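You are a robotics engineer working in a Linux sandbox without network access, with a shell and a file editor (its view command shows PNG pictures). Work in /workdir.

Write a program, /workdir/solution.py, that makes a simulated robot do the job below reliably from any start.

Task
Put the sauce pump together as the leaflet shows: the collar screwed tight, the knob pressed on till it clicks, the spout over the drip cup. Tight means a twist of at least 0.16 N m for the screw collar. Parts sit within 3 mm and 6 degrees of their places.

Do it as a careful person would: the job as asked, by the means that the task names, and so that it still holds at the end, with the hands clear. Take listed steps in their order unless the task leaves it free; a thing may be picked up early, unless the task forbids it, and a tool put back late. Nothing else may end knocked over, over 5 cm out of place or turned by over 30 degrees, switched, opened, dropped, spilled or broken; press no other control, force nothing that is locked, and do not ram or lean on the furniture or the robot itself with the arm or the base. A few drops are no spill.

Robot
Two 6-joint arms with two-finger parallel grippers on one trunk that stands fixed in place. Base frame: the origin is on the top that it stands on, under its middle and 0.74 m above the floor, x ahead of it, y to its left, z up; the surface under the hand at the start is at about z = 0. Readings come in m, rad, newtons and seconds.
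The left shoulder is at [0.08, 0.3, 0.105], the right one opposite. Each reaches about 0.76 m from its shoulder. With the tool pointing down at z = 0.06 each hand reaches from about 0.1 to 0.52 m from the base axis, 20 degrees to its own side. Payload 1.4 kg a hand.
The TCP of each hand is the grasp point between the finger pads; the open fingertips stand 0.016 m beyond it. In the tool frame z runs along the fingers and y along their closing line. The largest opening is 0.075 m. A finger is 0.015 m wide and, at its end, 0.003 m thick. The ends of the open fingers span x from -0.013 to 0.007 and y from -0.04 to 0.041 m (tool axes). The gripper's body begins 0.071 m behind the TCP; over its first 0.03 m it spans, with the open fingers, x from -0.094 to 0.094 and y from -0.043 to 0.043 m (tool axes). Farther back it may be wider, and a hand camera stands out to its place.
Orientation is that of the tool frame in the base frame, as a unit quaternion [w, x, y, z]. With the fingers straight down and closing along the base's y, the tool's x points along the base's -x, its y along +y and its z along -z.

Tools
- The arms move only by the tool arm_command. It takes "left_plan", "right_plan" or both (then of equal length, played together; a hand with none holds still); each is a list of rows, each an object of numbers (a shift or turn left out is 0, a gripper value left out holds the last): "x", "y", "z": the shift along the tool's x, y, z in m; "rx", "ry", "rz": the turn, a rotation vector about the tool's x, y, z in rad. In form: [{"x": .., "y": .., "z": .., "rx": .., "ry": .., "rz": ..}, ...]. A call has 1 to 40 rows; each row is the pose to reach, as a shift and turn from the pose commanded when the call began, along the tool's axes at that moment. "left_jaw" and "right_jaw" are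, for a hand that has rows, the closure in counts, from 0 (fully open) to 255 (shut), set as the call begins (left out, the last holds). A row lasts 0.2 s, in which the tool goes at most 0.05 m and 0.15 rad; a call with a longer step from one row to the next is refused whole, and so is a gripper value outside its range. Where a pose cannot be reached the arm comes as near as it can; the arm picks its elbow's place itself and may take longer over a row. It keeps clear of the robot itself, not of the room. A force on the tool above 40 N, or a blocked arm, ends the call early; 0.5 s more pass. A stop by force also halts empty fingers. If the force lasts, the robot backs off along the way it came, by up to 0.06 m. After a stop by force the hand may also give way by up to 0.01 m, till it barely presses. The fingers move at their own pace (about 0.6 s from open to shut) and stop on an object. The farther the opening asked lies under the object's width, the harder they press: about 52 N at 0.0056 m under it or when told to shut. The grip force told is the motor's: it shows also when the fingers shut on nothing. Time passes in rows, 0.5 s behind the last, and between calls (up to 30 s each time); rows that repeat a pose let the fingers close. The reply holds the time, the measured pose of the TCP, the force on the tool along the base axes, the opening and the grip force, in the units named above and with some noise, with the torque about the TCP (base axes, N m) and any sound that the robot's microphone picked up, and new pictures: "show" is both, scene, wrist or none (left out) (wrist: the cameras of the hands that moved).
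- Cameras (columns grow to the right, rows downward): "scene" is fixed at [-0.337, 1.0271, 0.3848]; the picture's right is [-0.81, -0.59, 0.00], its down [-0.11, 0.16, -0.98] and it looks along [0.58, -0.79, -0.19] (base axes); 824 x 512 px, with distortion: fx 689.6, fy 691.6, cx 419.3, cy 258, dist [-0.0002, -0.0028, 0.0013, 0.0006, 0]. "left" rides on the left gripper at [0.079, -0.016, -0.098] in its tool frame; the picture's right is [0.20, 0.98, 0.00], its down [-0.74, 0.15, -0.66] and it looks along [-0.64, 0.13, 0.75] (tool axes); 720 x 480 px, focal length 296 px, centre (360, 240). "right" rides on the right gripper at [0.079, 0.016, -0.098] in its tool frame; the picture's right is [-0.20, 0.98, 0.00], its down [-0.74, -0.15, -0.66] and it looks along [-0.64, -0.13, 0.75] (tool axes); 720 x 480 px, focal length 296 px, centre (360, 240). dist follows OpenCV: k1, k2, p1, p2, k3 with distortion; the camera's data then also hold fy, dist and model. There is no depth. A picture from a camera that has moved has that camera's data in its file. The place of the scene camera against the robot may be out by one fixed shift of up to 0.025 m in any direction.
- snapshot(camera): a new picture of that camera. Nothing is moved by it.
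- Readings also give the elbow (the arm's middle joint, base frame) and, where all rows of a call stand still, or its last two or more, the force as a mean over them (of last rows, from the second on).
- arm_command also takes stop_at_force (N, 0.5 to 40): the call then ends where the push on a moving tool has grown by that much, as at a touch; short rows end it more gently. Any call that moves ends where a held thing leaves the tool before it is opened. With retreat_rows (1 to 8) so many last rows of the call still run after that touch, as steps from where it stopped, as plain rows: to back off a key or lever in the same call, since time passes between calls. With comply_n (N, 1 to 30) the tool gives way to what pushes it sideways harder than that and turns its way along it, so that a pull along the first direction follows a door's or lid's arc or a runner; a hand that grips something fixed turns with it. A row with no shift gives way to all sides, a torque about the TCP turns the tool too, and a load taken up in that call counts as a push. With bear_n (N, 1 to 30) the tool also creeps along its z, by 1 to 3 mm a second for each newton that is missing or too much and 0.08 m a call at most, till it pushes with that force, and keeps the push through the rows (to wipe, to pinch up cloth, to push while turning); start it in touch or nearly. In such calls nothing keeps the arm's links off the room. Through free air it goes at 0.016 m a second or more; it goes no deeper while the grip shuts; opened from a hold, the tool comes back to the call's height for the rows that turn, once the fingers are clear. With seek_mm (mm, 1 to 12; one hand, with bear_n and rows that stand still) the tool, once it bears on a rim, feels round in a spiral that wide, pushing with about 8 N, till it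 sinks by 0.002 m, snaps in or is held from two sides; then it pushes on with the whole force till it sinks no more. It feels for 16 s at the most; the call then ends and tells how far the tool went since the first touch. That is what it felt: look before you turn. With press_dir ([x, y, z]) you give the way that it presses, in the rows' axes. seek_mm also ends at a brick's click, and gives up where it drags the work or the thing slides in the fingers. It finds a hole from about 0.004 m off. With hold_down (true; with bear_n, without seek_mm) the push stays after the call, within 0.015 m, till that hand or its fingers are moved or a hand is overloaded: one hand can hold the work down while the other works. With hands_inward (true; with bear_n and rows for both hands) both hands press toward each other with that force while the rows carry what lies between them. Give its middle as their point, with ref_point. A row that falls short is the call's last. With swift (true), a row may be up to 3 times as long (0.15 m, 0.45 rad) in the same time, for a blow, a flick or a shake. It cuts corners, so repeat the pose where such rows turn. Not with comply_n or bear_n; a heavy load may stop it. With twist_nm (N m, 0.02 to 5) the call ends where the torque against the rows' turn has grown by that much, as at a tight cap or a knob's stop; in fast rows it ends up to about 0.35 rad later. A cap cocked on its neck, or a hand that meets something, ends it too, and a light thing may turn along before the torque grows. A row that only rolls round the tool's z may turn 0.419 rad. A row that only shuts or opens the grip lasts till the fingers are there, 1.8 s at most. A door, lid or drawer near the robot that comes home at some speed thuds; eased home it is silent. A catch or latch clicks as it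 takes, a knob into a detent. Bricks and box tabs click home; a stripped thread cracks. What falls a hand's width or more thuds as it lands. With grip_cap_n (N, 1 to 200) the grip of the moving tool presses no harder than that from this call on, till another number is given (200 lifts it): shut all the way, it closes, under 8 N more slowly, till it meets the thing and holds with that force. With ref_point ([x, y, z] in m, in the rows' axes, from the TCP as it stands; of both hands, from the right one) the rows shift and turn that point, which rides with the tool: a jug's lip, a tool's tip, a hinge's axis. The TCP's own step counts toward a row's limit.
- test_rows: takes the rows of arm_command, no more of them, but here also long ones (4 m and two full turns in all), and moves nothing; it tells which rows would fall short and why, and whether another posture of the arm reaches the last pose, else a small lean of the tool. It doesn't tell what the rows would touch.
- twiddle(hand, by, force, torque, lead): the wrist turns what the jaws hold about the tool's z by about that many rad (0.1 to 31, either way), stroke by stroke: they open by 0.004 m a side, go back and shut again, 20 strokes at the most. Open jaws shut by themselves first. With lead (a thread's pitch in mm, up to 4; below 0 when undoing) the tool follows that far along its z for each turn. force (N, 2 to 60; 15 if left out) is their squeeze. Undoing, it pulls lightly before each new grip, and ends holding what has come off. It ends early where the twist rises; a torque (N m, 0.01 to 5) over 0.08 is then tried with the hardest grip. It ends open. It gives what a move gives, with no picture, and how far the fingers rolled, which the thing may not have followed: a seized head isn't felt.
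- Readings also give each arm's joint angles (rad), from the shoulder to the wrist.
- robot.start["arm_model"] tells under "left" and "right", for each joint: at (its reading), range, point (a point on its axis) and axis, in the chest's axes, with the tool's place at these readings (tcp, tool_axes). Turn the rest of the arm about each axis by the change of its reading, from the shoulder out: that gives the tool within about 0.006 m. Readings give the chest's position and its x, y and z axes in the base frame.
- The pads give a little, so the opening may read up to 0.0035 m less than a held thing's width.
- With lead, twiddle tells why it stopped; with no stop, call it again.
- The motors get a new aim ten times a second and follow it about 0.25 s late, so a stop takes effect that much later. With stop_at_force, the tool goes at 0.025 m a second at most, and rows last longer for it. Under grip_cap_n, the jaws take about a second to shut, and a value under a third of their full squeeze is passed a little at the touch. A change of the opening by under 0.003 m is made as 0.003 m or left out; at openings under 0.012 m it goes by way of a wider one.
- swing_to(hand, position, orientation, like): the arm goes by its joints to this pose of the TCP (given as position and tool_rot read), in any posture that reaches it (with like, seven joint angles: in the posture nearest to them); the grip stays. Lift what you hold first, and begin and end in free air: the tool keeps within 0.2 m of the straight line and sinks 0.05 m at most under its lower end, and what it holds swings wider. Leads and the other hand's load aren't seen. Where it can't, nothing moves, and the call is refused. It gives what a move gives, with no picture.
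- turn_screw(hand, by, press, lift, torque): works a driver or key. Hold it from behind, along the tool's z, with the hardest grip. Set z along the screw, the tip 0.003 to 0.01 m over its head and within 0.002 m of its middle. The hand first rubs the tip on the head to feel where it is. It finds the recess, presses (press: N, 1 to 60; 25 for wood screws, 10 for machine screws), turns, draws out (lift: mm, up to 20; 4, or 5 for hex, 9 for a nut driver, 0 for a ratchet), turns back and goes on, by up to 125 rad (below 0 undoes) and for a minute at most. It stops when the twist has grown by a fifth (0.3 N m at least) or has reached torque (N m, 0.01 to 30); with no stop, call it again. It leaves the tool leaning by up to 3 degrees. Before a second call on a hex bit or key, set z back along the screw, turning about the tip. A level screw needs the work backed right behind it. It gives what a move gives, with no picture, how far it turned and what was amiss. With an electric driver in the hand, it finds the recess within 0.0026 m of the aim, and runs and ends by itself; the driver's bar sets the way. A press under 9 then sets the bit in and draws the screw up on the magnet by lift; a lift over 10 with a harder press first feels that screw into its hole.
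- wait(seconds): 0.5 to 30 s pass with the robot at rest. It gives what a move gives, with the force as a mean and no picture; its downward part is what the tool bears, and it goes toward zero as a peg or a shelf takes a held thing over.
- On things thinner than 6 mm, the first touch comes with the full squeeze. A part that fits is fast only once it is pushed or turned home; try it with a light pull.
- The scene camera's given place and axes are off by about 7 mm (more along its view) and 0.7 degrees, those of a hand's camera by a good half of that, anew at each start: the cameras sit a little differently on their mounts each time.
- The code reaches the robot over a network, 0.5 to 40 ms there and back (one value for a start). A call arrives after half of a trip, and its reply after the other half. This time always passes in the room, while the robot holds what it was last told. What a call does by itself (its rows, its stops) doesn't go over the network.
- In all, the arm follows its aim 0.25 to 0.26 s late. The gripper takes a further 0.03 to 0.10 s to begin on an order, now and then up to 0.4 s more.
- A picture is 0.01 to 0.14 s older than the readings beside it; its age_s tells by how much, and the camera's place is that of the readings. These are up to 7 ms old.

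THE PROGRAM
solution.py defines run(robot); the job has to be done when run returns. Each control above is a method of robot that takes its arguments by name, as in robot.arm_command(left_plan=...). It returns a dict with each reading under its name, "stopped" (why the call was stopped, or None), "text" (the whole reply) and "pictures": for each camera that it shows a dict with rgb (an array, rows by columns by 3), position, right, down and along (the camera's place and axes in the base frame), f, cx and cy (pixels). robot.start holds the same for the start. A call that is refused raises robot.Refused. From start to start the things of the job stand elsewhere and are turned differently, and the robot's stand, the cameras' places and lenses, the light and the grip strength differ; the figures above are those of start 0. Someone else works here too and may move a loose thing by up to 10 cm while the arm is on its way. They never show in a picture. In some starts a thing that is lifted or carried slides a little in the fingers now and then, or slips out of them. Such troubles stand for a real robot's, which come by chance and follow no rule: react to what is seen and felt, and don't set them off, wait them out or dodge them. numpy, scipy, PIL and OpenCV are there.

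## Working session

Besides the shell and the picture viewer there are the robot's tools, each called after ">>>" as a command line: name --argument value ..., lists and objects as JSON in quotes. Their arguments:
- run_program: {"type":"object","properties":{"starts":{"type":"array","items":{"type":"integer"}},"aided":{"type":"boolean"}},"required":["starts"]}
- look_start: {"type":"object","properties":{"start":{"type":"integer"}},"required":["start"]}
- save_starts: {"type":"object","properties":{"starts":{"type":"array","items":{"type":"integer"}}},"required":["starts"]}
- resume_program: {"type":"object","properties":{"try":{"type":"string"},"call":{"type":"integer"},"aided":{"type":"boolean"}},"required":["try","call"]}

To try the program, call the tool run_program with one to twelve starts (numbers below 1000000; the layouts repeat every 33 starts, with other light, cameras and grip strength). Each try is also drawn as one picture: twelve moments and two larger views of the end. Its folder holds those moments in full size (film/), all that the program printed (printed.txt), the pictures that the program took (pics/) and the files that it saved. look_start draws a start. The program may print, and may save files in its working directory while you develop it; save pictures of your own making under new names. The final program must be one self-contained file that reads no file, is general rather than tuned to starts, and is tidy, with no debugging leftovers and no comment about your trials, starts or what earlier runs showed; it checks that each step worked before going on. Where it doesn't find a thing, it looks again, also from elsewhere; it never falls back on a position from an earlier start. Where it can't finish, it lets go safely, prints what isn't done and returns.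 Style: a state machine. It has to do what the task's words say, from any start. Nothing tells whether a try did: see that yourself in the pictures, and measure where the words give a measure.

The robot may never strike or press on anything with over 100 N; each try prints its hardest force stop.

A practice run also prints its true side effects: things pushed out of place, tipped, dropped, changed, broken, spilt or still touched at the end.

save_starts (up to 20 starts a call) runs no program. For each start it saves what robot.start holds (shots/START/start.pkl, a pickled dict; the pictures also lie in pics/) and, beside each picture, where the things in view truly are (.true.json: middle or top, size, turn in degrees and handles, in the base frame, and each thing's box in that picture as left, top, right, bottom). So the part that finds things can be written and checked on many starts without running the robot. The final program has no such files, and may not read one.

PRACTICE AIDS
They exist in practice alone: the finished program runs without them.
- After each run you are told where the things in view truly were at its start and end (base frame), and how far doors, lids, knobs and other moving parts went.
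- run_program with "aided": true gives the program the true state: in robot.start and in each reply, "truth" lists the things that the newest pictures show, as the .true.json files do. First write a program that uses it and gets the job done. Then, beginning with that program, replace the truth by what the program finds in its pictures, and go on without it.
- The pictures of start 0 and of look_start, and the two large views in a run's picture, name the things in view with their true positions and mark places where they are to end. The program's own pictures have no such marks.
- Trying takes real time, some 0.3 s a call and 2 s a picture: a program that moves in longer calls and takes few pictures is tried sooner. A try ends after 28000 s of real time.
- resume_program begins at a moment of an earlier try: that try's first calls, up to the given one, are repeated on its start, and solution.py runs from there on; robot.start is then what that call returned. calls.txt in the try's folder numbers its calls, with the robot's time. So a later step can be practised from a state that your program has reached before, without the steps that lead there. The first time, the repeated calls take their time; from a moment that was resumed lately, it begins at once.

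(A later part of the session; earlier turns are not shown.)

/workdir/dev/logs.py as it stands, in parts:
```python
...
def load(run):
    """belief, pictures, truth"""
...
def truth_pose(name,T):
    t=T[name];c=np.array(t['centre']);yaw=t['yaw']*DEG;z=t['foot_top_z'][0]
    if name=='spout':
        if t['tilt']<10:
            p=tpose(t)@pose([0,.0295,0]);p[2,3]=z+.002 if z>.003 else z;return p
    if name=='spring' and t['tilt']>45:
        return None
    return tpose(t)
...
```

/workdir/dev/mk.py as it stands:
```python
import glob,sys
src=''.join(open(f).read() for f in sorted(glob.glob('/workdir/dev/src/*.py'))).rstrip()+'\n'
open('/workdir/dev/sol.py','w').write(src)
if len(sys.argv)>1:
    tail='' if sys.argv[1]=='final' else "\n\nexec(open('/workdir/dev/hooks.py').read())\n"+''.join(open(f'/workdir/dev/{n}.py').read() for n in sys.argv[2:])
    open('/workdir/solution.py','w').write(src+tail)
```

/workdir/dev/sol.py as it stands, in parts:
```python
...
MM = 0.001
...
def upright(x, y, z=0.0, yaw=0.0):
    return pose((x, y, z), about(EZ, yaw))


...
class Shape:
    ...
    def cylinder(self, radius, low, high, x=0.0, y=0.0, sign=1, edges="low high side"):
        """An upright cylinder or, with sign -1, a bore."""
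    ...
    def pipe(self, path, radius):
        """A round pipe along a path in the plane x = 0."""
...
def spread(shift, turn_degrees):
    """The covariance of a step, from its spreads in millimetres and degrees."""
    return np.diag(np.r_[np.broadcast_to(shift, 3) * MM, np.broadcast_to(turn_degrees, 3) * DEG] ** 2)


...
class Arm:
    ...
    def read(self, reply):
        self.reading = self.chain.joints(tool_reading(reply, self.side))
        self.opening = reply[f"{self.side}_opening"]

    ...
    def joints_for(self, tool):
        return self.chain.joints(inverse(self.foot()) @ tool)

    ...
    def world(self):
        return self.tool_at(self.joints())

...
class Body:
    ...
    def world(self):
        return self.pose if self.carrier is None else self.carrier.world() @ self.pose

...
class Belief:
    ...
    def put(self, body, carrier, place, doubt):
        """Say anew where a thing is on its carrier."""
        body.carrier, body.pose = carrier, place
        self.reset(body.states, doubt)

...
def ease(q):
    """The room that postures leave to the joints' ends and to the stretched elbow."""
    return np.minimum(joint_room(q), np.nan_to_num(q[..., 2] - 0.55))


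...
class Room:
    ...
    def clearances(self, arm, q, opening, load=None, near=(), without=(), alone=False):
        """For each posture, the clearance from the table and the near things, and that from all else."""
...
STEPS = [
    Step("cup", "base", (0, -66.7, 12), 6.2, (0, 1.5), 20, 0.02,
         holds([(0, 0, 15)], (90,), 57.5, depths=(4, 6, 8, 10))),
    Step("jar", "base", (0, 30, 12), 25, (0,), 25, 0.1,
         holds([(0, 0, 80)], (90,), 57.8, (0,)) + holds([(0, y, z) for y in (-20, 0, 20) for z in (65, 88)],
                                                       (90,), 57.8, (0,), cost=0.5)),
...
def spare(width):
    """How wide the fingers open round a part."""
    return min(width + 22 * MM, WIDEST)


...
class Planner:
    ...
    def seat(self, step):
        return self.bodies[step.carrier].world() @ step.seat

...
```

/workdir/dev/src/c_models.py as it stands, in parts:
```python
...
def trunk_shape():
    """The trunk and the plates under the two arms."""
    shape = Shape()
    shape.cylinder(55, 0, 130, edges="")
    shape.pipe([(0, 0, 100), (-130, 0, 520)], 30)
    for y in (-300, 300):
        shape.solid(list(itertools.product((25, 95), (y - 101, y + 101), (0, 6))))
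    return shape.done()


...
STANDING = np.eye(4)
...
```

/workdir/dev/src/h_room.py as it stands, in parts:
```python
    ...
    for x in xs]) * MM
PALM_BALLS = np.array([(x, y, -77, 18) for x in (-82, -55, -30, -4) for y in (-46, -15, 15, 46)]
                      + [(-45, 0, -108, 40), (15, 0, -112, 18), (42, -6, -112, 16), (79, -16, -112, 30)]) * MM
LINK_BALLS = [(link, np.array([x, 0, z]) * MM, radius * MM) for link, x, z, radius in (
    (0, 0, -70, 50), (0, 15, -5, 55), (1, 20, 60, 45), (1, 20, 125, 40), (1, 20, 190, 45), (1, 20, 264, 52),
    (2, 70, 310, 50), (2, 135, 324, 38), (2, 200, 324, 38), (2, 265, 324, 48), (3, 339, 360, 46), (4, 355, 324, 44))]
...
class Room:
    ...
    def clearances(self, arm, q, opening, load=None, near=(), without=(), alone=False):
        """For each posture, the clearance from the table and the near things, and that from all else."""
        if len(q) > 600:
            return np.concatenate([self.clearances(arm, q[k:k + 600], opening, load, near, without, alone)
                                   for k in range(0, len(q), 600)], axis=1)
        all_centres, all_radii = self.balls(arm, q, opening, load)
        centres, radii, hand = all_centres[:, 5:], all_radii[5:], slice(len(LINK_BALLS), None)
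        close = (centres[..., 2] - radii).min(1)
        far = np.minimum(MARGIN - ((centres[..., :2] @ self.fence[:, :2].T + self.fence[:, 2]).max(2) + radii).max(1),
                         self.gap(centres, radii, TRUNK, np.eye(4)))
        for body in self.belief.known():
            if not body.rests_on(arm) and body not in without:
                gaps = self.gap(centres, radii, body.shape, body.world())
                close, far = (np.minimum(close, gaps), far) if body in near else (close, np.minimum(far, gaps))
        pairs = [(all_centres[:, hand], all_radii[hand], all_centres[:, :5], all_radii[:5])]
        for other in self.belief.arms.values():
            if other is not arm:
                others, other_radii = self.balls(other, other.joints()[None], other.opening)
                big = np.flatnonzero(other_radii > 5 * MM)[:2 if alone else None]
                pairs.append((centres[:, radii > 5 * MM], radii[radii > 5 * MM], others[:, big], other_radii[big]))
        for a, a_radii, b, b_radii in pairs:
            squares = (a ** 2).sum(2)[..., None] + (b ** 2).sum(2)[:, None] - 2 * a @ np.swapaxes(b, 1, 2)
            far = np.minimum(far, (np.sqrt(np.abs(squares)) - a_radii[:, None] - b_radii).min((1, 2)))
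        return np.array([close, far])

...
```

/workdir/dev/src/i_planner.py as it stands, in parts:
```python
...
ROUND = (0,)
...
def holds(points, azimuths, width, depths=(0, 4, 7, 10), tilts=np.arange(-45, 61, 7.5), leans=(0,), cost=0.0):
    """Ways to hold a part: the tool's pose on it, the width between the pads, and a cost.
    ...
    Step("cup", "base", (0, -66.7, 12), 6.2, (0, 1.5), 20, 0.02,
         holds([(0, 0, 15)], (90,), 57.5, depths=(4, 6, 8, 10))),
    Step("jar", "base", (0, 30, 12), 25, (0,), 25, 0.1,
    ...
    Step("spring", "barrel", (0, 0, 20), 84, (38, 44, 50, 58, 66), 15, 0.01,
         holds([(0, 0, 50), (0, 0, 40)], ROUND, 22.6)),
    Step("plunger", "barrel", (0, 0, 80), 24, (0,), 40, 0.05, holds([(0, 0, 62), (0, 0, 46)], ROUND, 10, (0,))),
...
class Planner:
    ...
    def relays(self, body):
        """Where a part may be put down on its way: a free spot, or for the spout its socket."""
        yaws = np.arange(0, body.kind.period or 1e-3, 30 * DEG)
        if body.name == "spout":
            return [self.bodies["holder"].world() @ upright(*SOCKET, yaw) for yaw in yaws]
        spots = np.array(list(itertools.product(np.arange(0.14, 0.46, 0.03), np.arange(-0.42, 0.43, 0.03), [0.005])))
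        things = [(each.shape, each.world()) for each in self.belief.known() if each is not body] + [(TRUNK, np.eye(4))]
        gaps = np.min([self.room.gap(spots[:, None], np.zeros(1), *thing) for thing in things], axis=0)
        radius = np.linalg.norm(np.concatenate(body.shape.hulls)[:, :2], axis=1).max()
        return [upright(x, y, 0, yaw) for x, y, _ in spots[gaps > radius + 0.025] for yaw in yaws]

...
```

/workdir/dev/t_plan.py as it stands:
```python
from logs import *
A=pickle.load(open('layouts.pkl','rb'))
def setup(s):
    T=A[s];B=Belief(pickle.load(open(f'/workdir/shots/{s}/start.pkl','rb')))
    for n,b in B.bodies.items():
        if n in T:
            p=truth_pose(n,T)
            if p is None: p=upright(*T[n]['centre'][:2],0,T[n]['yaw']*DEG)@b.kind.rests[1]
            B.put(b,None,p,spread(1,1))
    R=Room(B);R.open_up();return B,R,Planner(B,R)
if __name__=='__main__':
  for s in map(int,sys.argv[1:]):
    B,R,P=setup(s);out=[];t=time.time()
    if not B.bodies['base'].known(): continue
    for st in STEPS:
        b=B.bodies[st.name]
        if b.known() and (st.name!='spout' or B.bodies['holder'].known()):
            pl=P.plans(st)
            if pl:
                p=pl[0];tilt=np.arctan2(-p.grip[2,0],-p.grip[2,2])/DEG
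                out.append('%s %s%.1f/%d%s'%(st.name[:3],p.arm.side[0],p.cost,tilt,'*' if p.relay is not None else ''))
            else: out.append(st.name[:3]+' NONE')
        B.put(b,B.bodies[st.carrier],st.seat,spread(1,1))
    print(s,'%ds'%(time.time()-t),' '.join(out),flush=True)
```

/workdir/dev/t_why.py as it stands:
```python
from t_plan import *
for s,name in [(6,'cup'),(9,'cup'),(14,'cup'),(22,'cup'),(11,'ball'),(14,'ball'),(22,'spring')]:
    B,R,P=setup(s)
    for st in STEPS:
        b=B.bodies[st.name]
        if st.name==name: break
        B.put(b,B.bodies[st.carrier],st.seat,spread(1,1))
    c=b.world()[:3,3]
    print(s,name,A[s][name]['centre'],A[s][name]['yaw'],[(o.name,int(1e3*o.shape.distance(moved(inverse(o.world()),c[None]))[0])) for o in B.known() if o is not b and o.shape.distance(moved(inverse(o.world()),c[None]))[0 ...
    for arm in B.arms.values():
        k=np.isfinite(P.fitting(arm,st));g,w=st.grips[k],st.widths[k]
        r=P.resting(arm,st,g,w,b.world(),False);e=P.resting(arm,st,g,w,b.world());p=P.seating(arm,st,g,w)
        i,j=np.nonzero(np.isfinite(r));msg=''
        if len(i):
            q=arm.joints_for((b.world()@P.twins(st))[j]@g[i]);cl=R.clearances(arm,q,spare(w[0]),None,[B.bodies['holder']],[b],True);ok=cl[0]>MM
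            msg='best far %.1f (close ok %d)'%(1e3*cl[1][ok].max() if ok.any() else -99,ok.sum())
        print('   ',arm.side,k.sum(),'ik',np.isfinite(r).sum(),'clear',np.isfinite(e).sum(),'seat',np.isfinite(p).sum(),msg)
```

```bash
cd /workdir/dev; python - <<'EOF'
p='src/h_room.py';s=open(p).read()
s=s.replace("[(x, y, -77, 18) for x in (-82, -55, -30, -4) for y in (-46, -15, 15, 46)]","[(x, y, -76, 14) for x in (-84, -57, -30, -3) for y in (-54, -18, 0, 18, 54)]")
s=s.replace("(15, 0, -112, 18), (42, -6, -112, 16), (79, -16, -112, 30)","(15, 0, -112, 16), (45, -8, -112, 14), (82, -16, -112, 21)")
s=s.replace("(0, 0, -70, 50), (0, 15, -5, 55), (1, 20, 60, 45),","(0, 2, -76, 50), (0, 15, -10, 52), (1, 20, 48, 45),")
s=s.replace("all_centres[:, :5], all_radii[:5])]","all_centres[:, :5], all_radii[:5] - 5 * MM)]")
open(p,'w').write(s)
p='src/c_models.py';s=open(p).read()
s=s.replace('''    shape.cylinder(55, 0, 130, edges="")
    shape.pipe([(0, 0, 100), (-130, 0, 520)], 30)''','''    shape.cylinder(50, 0, 45, edges="")
    shape.cylinder(36, 45, 130, edges="")
    shape.pipe([(0, 0, 100), (-130, 0, 520)], 22)''')
open(p,'w').write(s)
p='src/i_planner.py';s=open(p).read()
s=s.replace('''         holds([(0, 0, 15)], (90,), 57.5, depths=(4, 6, 8, 10))),''','''         holds([(0, 0, 15)], (90,), 57.5, (4, 6, 8, 10)) + holds([(0, 0, 15)], (0,), 49.2, (4, 8), cost=0.3)),''')
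s=s.replace('''holds([(0, 0, 50), (0, 0, 40)], ROUND, 22.6)),''','''holds([(0, 0, 50), (0, 0, 40)], ROUND, 22.6, (0, 6, 10))
         + holds([(0, 0, 50), (0, 0, 31)], ROUND, 22.6, (3, 7), (-90, -75, -60, 45, 60, 75, 90), cost=0.3)),''')
s=s.replace("return [upright(x, y, 0, yaw) for x, y, _ in spots[gaps > radius + 0.025] for yaw in yaws]","""return [upright(x, y, 0, yaw) @ rest for x, y, _ in spots[gaps > radius + 0.025]
                for rest in body.kind.rests for yaw in (yaws if rest is STANDING else np.arange(4) * np.pi / 4)]""")
s=s.replace("max(), axis=1).max()","max(), axis=1).max()")
open(p,'w').write(s)
EOF
python mk.py; OMP_NUM_THREADS=1 python t_why.py; python - <<'EOF'
import pickle
A=pickle.load(open('/workdir/dev/layouts.pkl','rb'))
print(A[14]['ball'],A[14]['holder'])
EOF
```

```text
6 cup [0.173, 0.27, 0.01] 85.0 [('jar', 90), ('barrel', 93)]
    left 90 ik 90 clear 2 seat 25 best far 5.5 (close ok 79)
    right 90 ik 10 clear 0 seat 15 best far -6.8 (close ok 7)
9 cup [0.027, -0.132, 0.01] 127.0 []
    left 90 ik 54 clear 38 seat 0 best far 25.6 (close ok 45)
    right 90 ik 117 clear 72 seat 0 best far 25.6 (close ok 105)
14 cup [0.157, 0.338, 0.01] -36.0 [('base', 93)]
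    left 90 ik 107 clear 9 seat 41 best far 8.9 (close ok 95)
    right 90 ik 8 clear 0 seat 9 best far -40.3 (close ok 2)
22 cup [0.121, 0.004, 0.01] 32.0 [('barrel', 76)]
    left 90 ik 90 clear 1 seat 0 best far 5.8 (close ok 79)
    right 90 ik 80 clear 0 seat 30 best far 6.3 (close ok 66)
11 ball [0.478, -0.295, 0.008] 163.0 [('holder', 54), ('base', 99), ('leaflet', 5), ('plunger', 51)]
    left 45 ik 0 clear 0 seat 128 
    right 45 ik 497 clear 0 seat 165 best far -8.6 (close ok 43)
14 ball [0.337, -0.026, 0.008] 105.0 [('holder', 13)]
    left 45 ik 488 clear 0 seat 273 best far -99.0 (close ok 0)
    right 45 ik 532 clear 0 seat 41 best far -99.0 (close ok 0)
22 spring [0.445, -0.36, 0.011] -78.0 [('holder', 4), ('leaflet', 82)]
    left 118 ik 49 clear 0 seat 535 best far -99.0 (close ok 0)
    right 118 ik 395 clear 9 seat 1067 best far 40.7 (close ok 12)
{'name': 'valve ball', 'centre': [0.337, -0.026, 0.008], 'size': [0.016, 0.016, 0.016], 'yaw': 105.0, 'tilt': 96, 'foot_top_z': [-0.004, 0.02]} {'name': 'drying holder', 'centre': [0.386, -0.121, 0.029], 'size': [0.2, 0.07, 0.058], 'yaw': -90.0, 'tilt': 0, 'foot_top_z': [0.0, 0.058], 'box': [467, 0, 720, 140]}
```

```bash
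cd /workdir/dev; sed -i "s/^    if name=='spring' and t\['tilt'\]>45:/    if name=='ball': return pose(c-.008*EZ)\n&/" logs.py; cat > t_why2.py <<'EOF'
from t_plan import *
def probe(B,R,arm,b,place,ways,near,op=None):
    G,w,c=(np.array(x) for x in zip(*ways[0]));q=arm.joints_for(place@G);k=np.flatnonzero(ease(q)>.025)
    cl=R.clearances(arm,q[k],op or spare(w[0]),None,near,[b],True)*1e3
    o=np.argsort(-np.minimum(cl[0]+3,cl[1]))[:5]
    print(len(k),[(ways[1][k[i]],cl[:,i].round().tolist()) for i in o])
def H(points,az,w,depths,tilts,leans=(0,)): return holds(points,az,w,depths,tilts,leans),list(itertools.product(points,az,depths,tilts,leans))
B,R,P=setup(9);st=STEPS[0];b=B.bodies['cup'];tl=list(range(-45,61,5))
for arm in B.arms.values():
  for ways,op in ((H([(0,y,15) for y in(-15,0,15)],(90,270),57.5,(6,10),tl),None),(H([(x,0,15) for x in(-15,0,15)],(0,180),49.2,(6,10),tl),.052),(H([(x,0,15) for x in(-27.75,27.75)],(90,270),2,(6,10),tl),.012)):
    probe(B,R,arm,b,P.seat(st),ways,[B.bodies['base']],op)
B,R,P=setup(11)
for st in STEPS[:4]: B.put(B.bodies[st.name],B.bodies[st.carrier],st.seat,spread(1,1))
b=B.bodies['ball']
for op in (.038,.026):
  probe(B,R,B.arms['right'],b,b.world(),H([(0,0,8)],range(0,360,10),16,(7,8.5,10),tl),[B.bodies['holder']],op)
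B.bodies['plunger'].pose=None
probe(B,R,B.arms['right'],b,b.world(),H([(0,0,8)],range(0,360,10),16,(7,8.5,10),tl),[B.bodies['holder']],.026)
EOF
OMP_NUM_THREADS=1 python t_why2.py
```

```text
0 []
34 [(((-15, 0, 15), 0, 10, 40, 0), [-1.0, -14.0]), (((0, 0, 15), 0, 6, 50, 0), [-1.0, -16.0]), (((-15, 0, 15), 0, 6, 40, 0), [-1.0, -16.0]), (((-15, 0, 15), 0, 6, 45, 0), [-1.0, -17.0]), (((-15, 0, 15), 0, 10, 35, 0), [-0.0, -17.0])]
0 []
106 [(((0, 15, 15), 90, 10, -25, 0), [3.0, 12.0]), (((0, 15, 15), 90, 6, -25, 0), [3.0, 10.0]), (((0, 15, 15), 90, 10, -30, 0), [3.0, 20.0]), (((0, 0, 15), 90, 10, -30, 0), [3.0, 9.0]), (((0, 15, 15), 90, 6, -30, 0), [3.0, 18.0])]
181 [(((15, 0, 15), 0, 6, -40, 0), [-1.0, 4.0]), (((15, 0, 15), 0, 10, -35, 0), [-1.0, 3.0]), (((15, 0, 15), 0, 10, -40, 0), [-1.0, 7.0]), (((15, 0, 15), 0, 6, -35, 0), [-1.0, 1.0]), (((15, 0, 15), 0, 10, -30, 0), [-1.0, -2.0])]
94 [(((-27.75, 0, 15), 90, 10, -20, 0), [3.0, 6.0]), (((-27.75, 0, 15), 90, 10, -25, 0), [0.0, 12.0]), (((-27.75, 0, 15), 90, 6, -20, 0), [-0.0, 4.0]), (((-27.75, 0, 15), 90, 10, -15, 0), [4.0, 0.0]), (((-27.75, 0, 15), 90, 10, -30, 0), [-3.0, 19.0])]
1220 [(((0, 0, 8), 0, 10, 25, 0), [2.0, 5.0]), (((0, 0, 8), 0, 10, 30, 0), [2.0, 5.0]), (((0, 0, 8), 10, 10, 35, 0), [1.0, 7.0]), (((0, 0, 8), 0, 10, 35, 0), [1.0, 5.0]), (((0, 0, 8), 10, 10, 30, 0), [2.0, 4.0])]
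1220 [(((0, 0, 8), 0, 10, 40, 0), [1.0, 4.0]), (((0, 0, 8), 0, 10, 35, 0), [1.0, 4.0]), (((0, 0, 8), 0, 10, 45, 0), [1.0, 5.0]), (((0, 0, 8), 0, 10, 30, 0), [2.0, 4.0]), (((0, 0, 8), 0, 10, 50, 0), [1.0, 5.0])]
1220 [(((0, 0, 8), 0, 10, 40, 0), [1.0, 4.0]), (((0, 0, 8), 0, 10, 35, 0), [1.0, 4.0]), (((0, 0, 8), 0, 10, 45, 0), [1.0, 5.0]), (((0, 0, 8), 0, 10, 30, 0), [2.0, 4.0]), (((0, 0, 8), 0, 10, 50, 0), [1.0, 5.0])]
```

```bash
cd /workdir/dev; python - <<'EOF'
p='src/i_planner.py';s=open(p).read()
s=s.replace('''(4, 6, 8, 10)) + holds([(0, 0, 15)], (0,), 49.2, (4, 8), cost=0.3)),''','''(4, 6, 8, 10)) + holds([(0, 0, 15)], (0,), 49.2, (4, 8), cost=0.3)
         + holds([(0, -12, 15), (0, 12, 15)], (90,), 57.5, (6, 10), cost=0.8)),''')
open(p,'w').write(s)
EOF
python mk.py; OMP_NUM_THREADS=1 python t_why.py | grep -v left; OMP_NUM_THREADS=1 python t_plan.py 6 9 11 14 22
```

```text
6 cup [0.173, 0.27, 0.01] 85.0 [('jar', 90), ('barrel', 93)]
    right 150 ik 10 clear 0 seat 31 best far -6.8 (close ok 7)
9 cup [0.027, -0.132, 0.01] 127.0 []
    right 150 ik 199 clear 144 seat 0 best far 25.6 (close ok 179)
14 cup [0.157, 0.338, 0.01] -36.0 [('base', 93)]
    right 150 ik 18 clear 0 seat 19 best far -36.3 (close ok 6)
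22 cup [0.121, 0.004, 0.01] 32.0 [('barrel', 76)]
    right 150 ik 132 clear 2 seat 66 best far 8.1 (close ok 110)
11 ball [0.478, -0.295, 0.008] 163.0 [('holder', 54), ('base', 99), ('leaflet', 6), ('plunger', 51)]
    right 45 ik 492 clear 1 seat 165 best far 6.2 (close ok 202)
14 ball [0.337, -0.026, 0.008] 105.0 [('holder', 13)]
    right 45 ik 527 clear 78 seat 41 best far 46.8 (close ok 109)
22 spring [0.445, -0.36, 0.011] -78.0 [('holder', 4), ('leaflet', 82)]
    right 118 ik 395 clear 9 seat 1067 best far 40.7 (close ok 12)
6 5s cup NONE jar l0.2/7 lid l2.2/22 bar l1.2/22 spr r2.4/37 plu l0.3/22 col l0.7/22 rin r1.5/29 spo r5.9/14*
9 4s cup NONE jar r0.0/7 lid r1.5/7 bar r1.2/22 bal r2.9/7 spr r0.7/14 plu r0.5/29 col r0.9/22 rin r3.6/29 kno r0.5/29 spo r0.9/29
11 6s cup r0.8/7 jar r0.2/14 lid r4.9/-7* bar r1.3/29 bal r3.1/37 spr r1.0/22 plu r0.5/29 col r1.3/29 rin r1.5/29 kno r0.8/29 spo r1.3/37
14 6s cup l1.6/0 jar l0.6/22 lid l1.3/7 bar l0.9/22 bal l0.8/14 spr l0.7/14 plu l1.1/22 col l0.8/22 rin l1.2/22 kno l0.6/29 spo r2.7/14
22 10s cup r4.7/29 jar l2.6/7* lid r1.2/7 bar r1.0/22 bal r1.0/14 spr r4.1/-45 plu r0.1/14 col r0.7/22 rin r1.3/22 kno r0.7/29 spo r5.7/0*
```

```bash
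cd /workdir; ls dev dev/src; wc -l dev/src/*
```

```text
dev:
__pycache__
ba0.py
base0.py
cal10.pkl
cal2.py
cal_008_start0.pkl
cal_008_start10.pkl
cal_008_start3.pkl
cams10.pkl
dims.py
expl.py
fba.pkl
fba.py
fing.py
fit2_a.pkl
fit2_b.pkl
hand0.py
hand1.py
hooks.py
kin0.py
kin1.py
lag.py
lag2.py
lag3.py
layouts.pkl
loc.pkl
loc.py
logs.py
mba.py
mba1.pkl
mba2.pkl
mba2.py
mba3.pkl
mba3.py
mba4.pkl
mba4.py
mk.py
old_sol.py
pics.py
rep.py
rough.pkl
rough.py
selfc.py
show.py
sol.py
src
surv.py
t1.py
t2.py
t_bias.py
t_cal.py
t_col.py
t_fit.py
t_fit2.py
t_plan.py
t_search.py
t_self.py
t_spr.py
t_why.py
t_why2.py
th10.pkl

dev/src:
a_geometry.py
b_shape.py
c_models.py
d_picture.py
e_belief.py
f_search.py
g_driver.py
h_room.py
i_planner.py
  170 dev/src/a_geometry.py
  116 dev/src/b_shape.py
  201 dev/src/c_models.py
  122 dev/src/d_picture.py
  332 dev/src/e_belief.py
  241 dev/src/f_search.py
   83 dev/src/g_driver.py
  159 dev/src/h_room.py
  184 dev/src/i_planner.py
 1608 total
```

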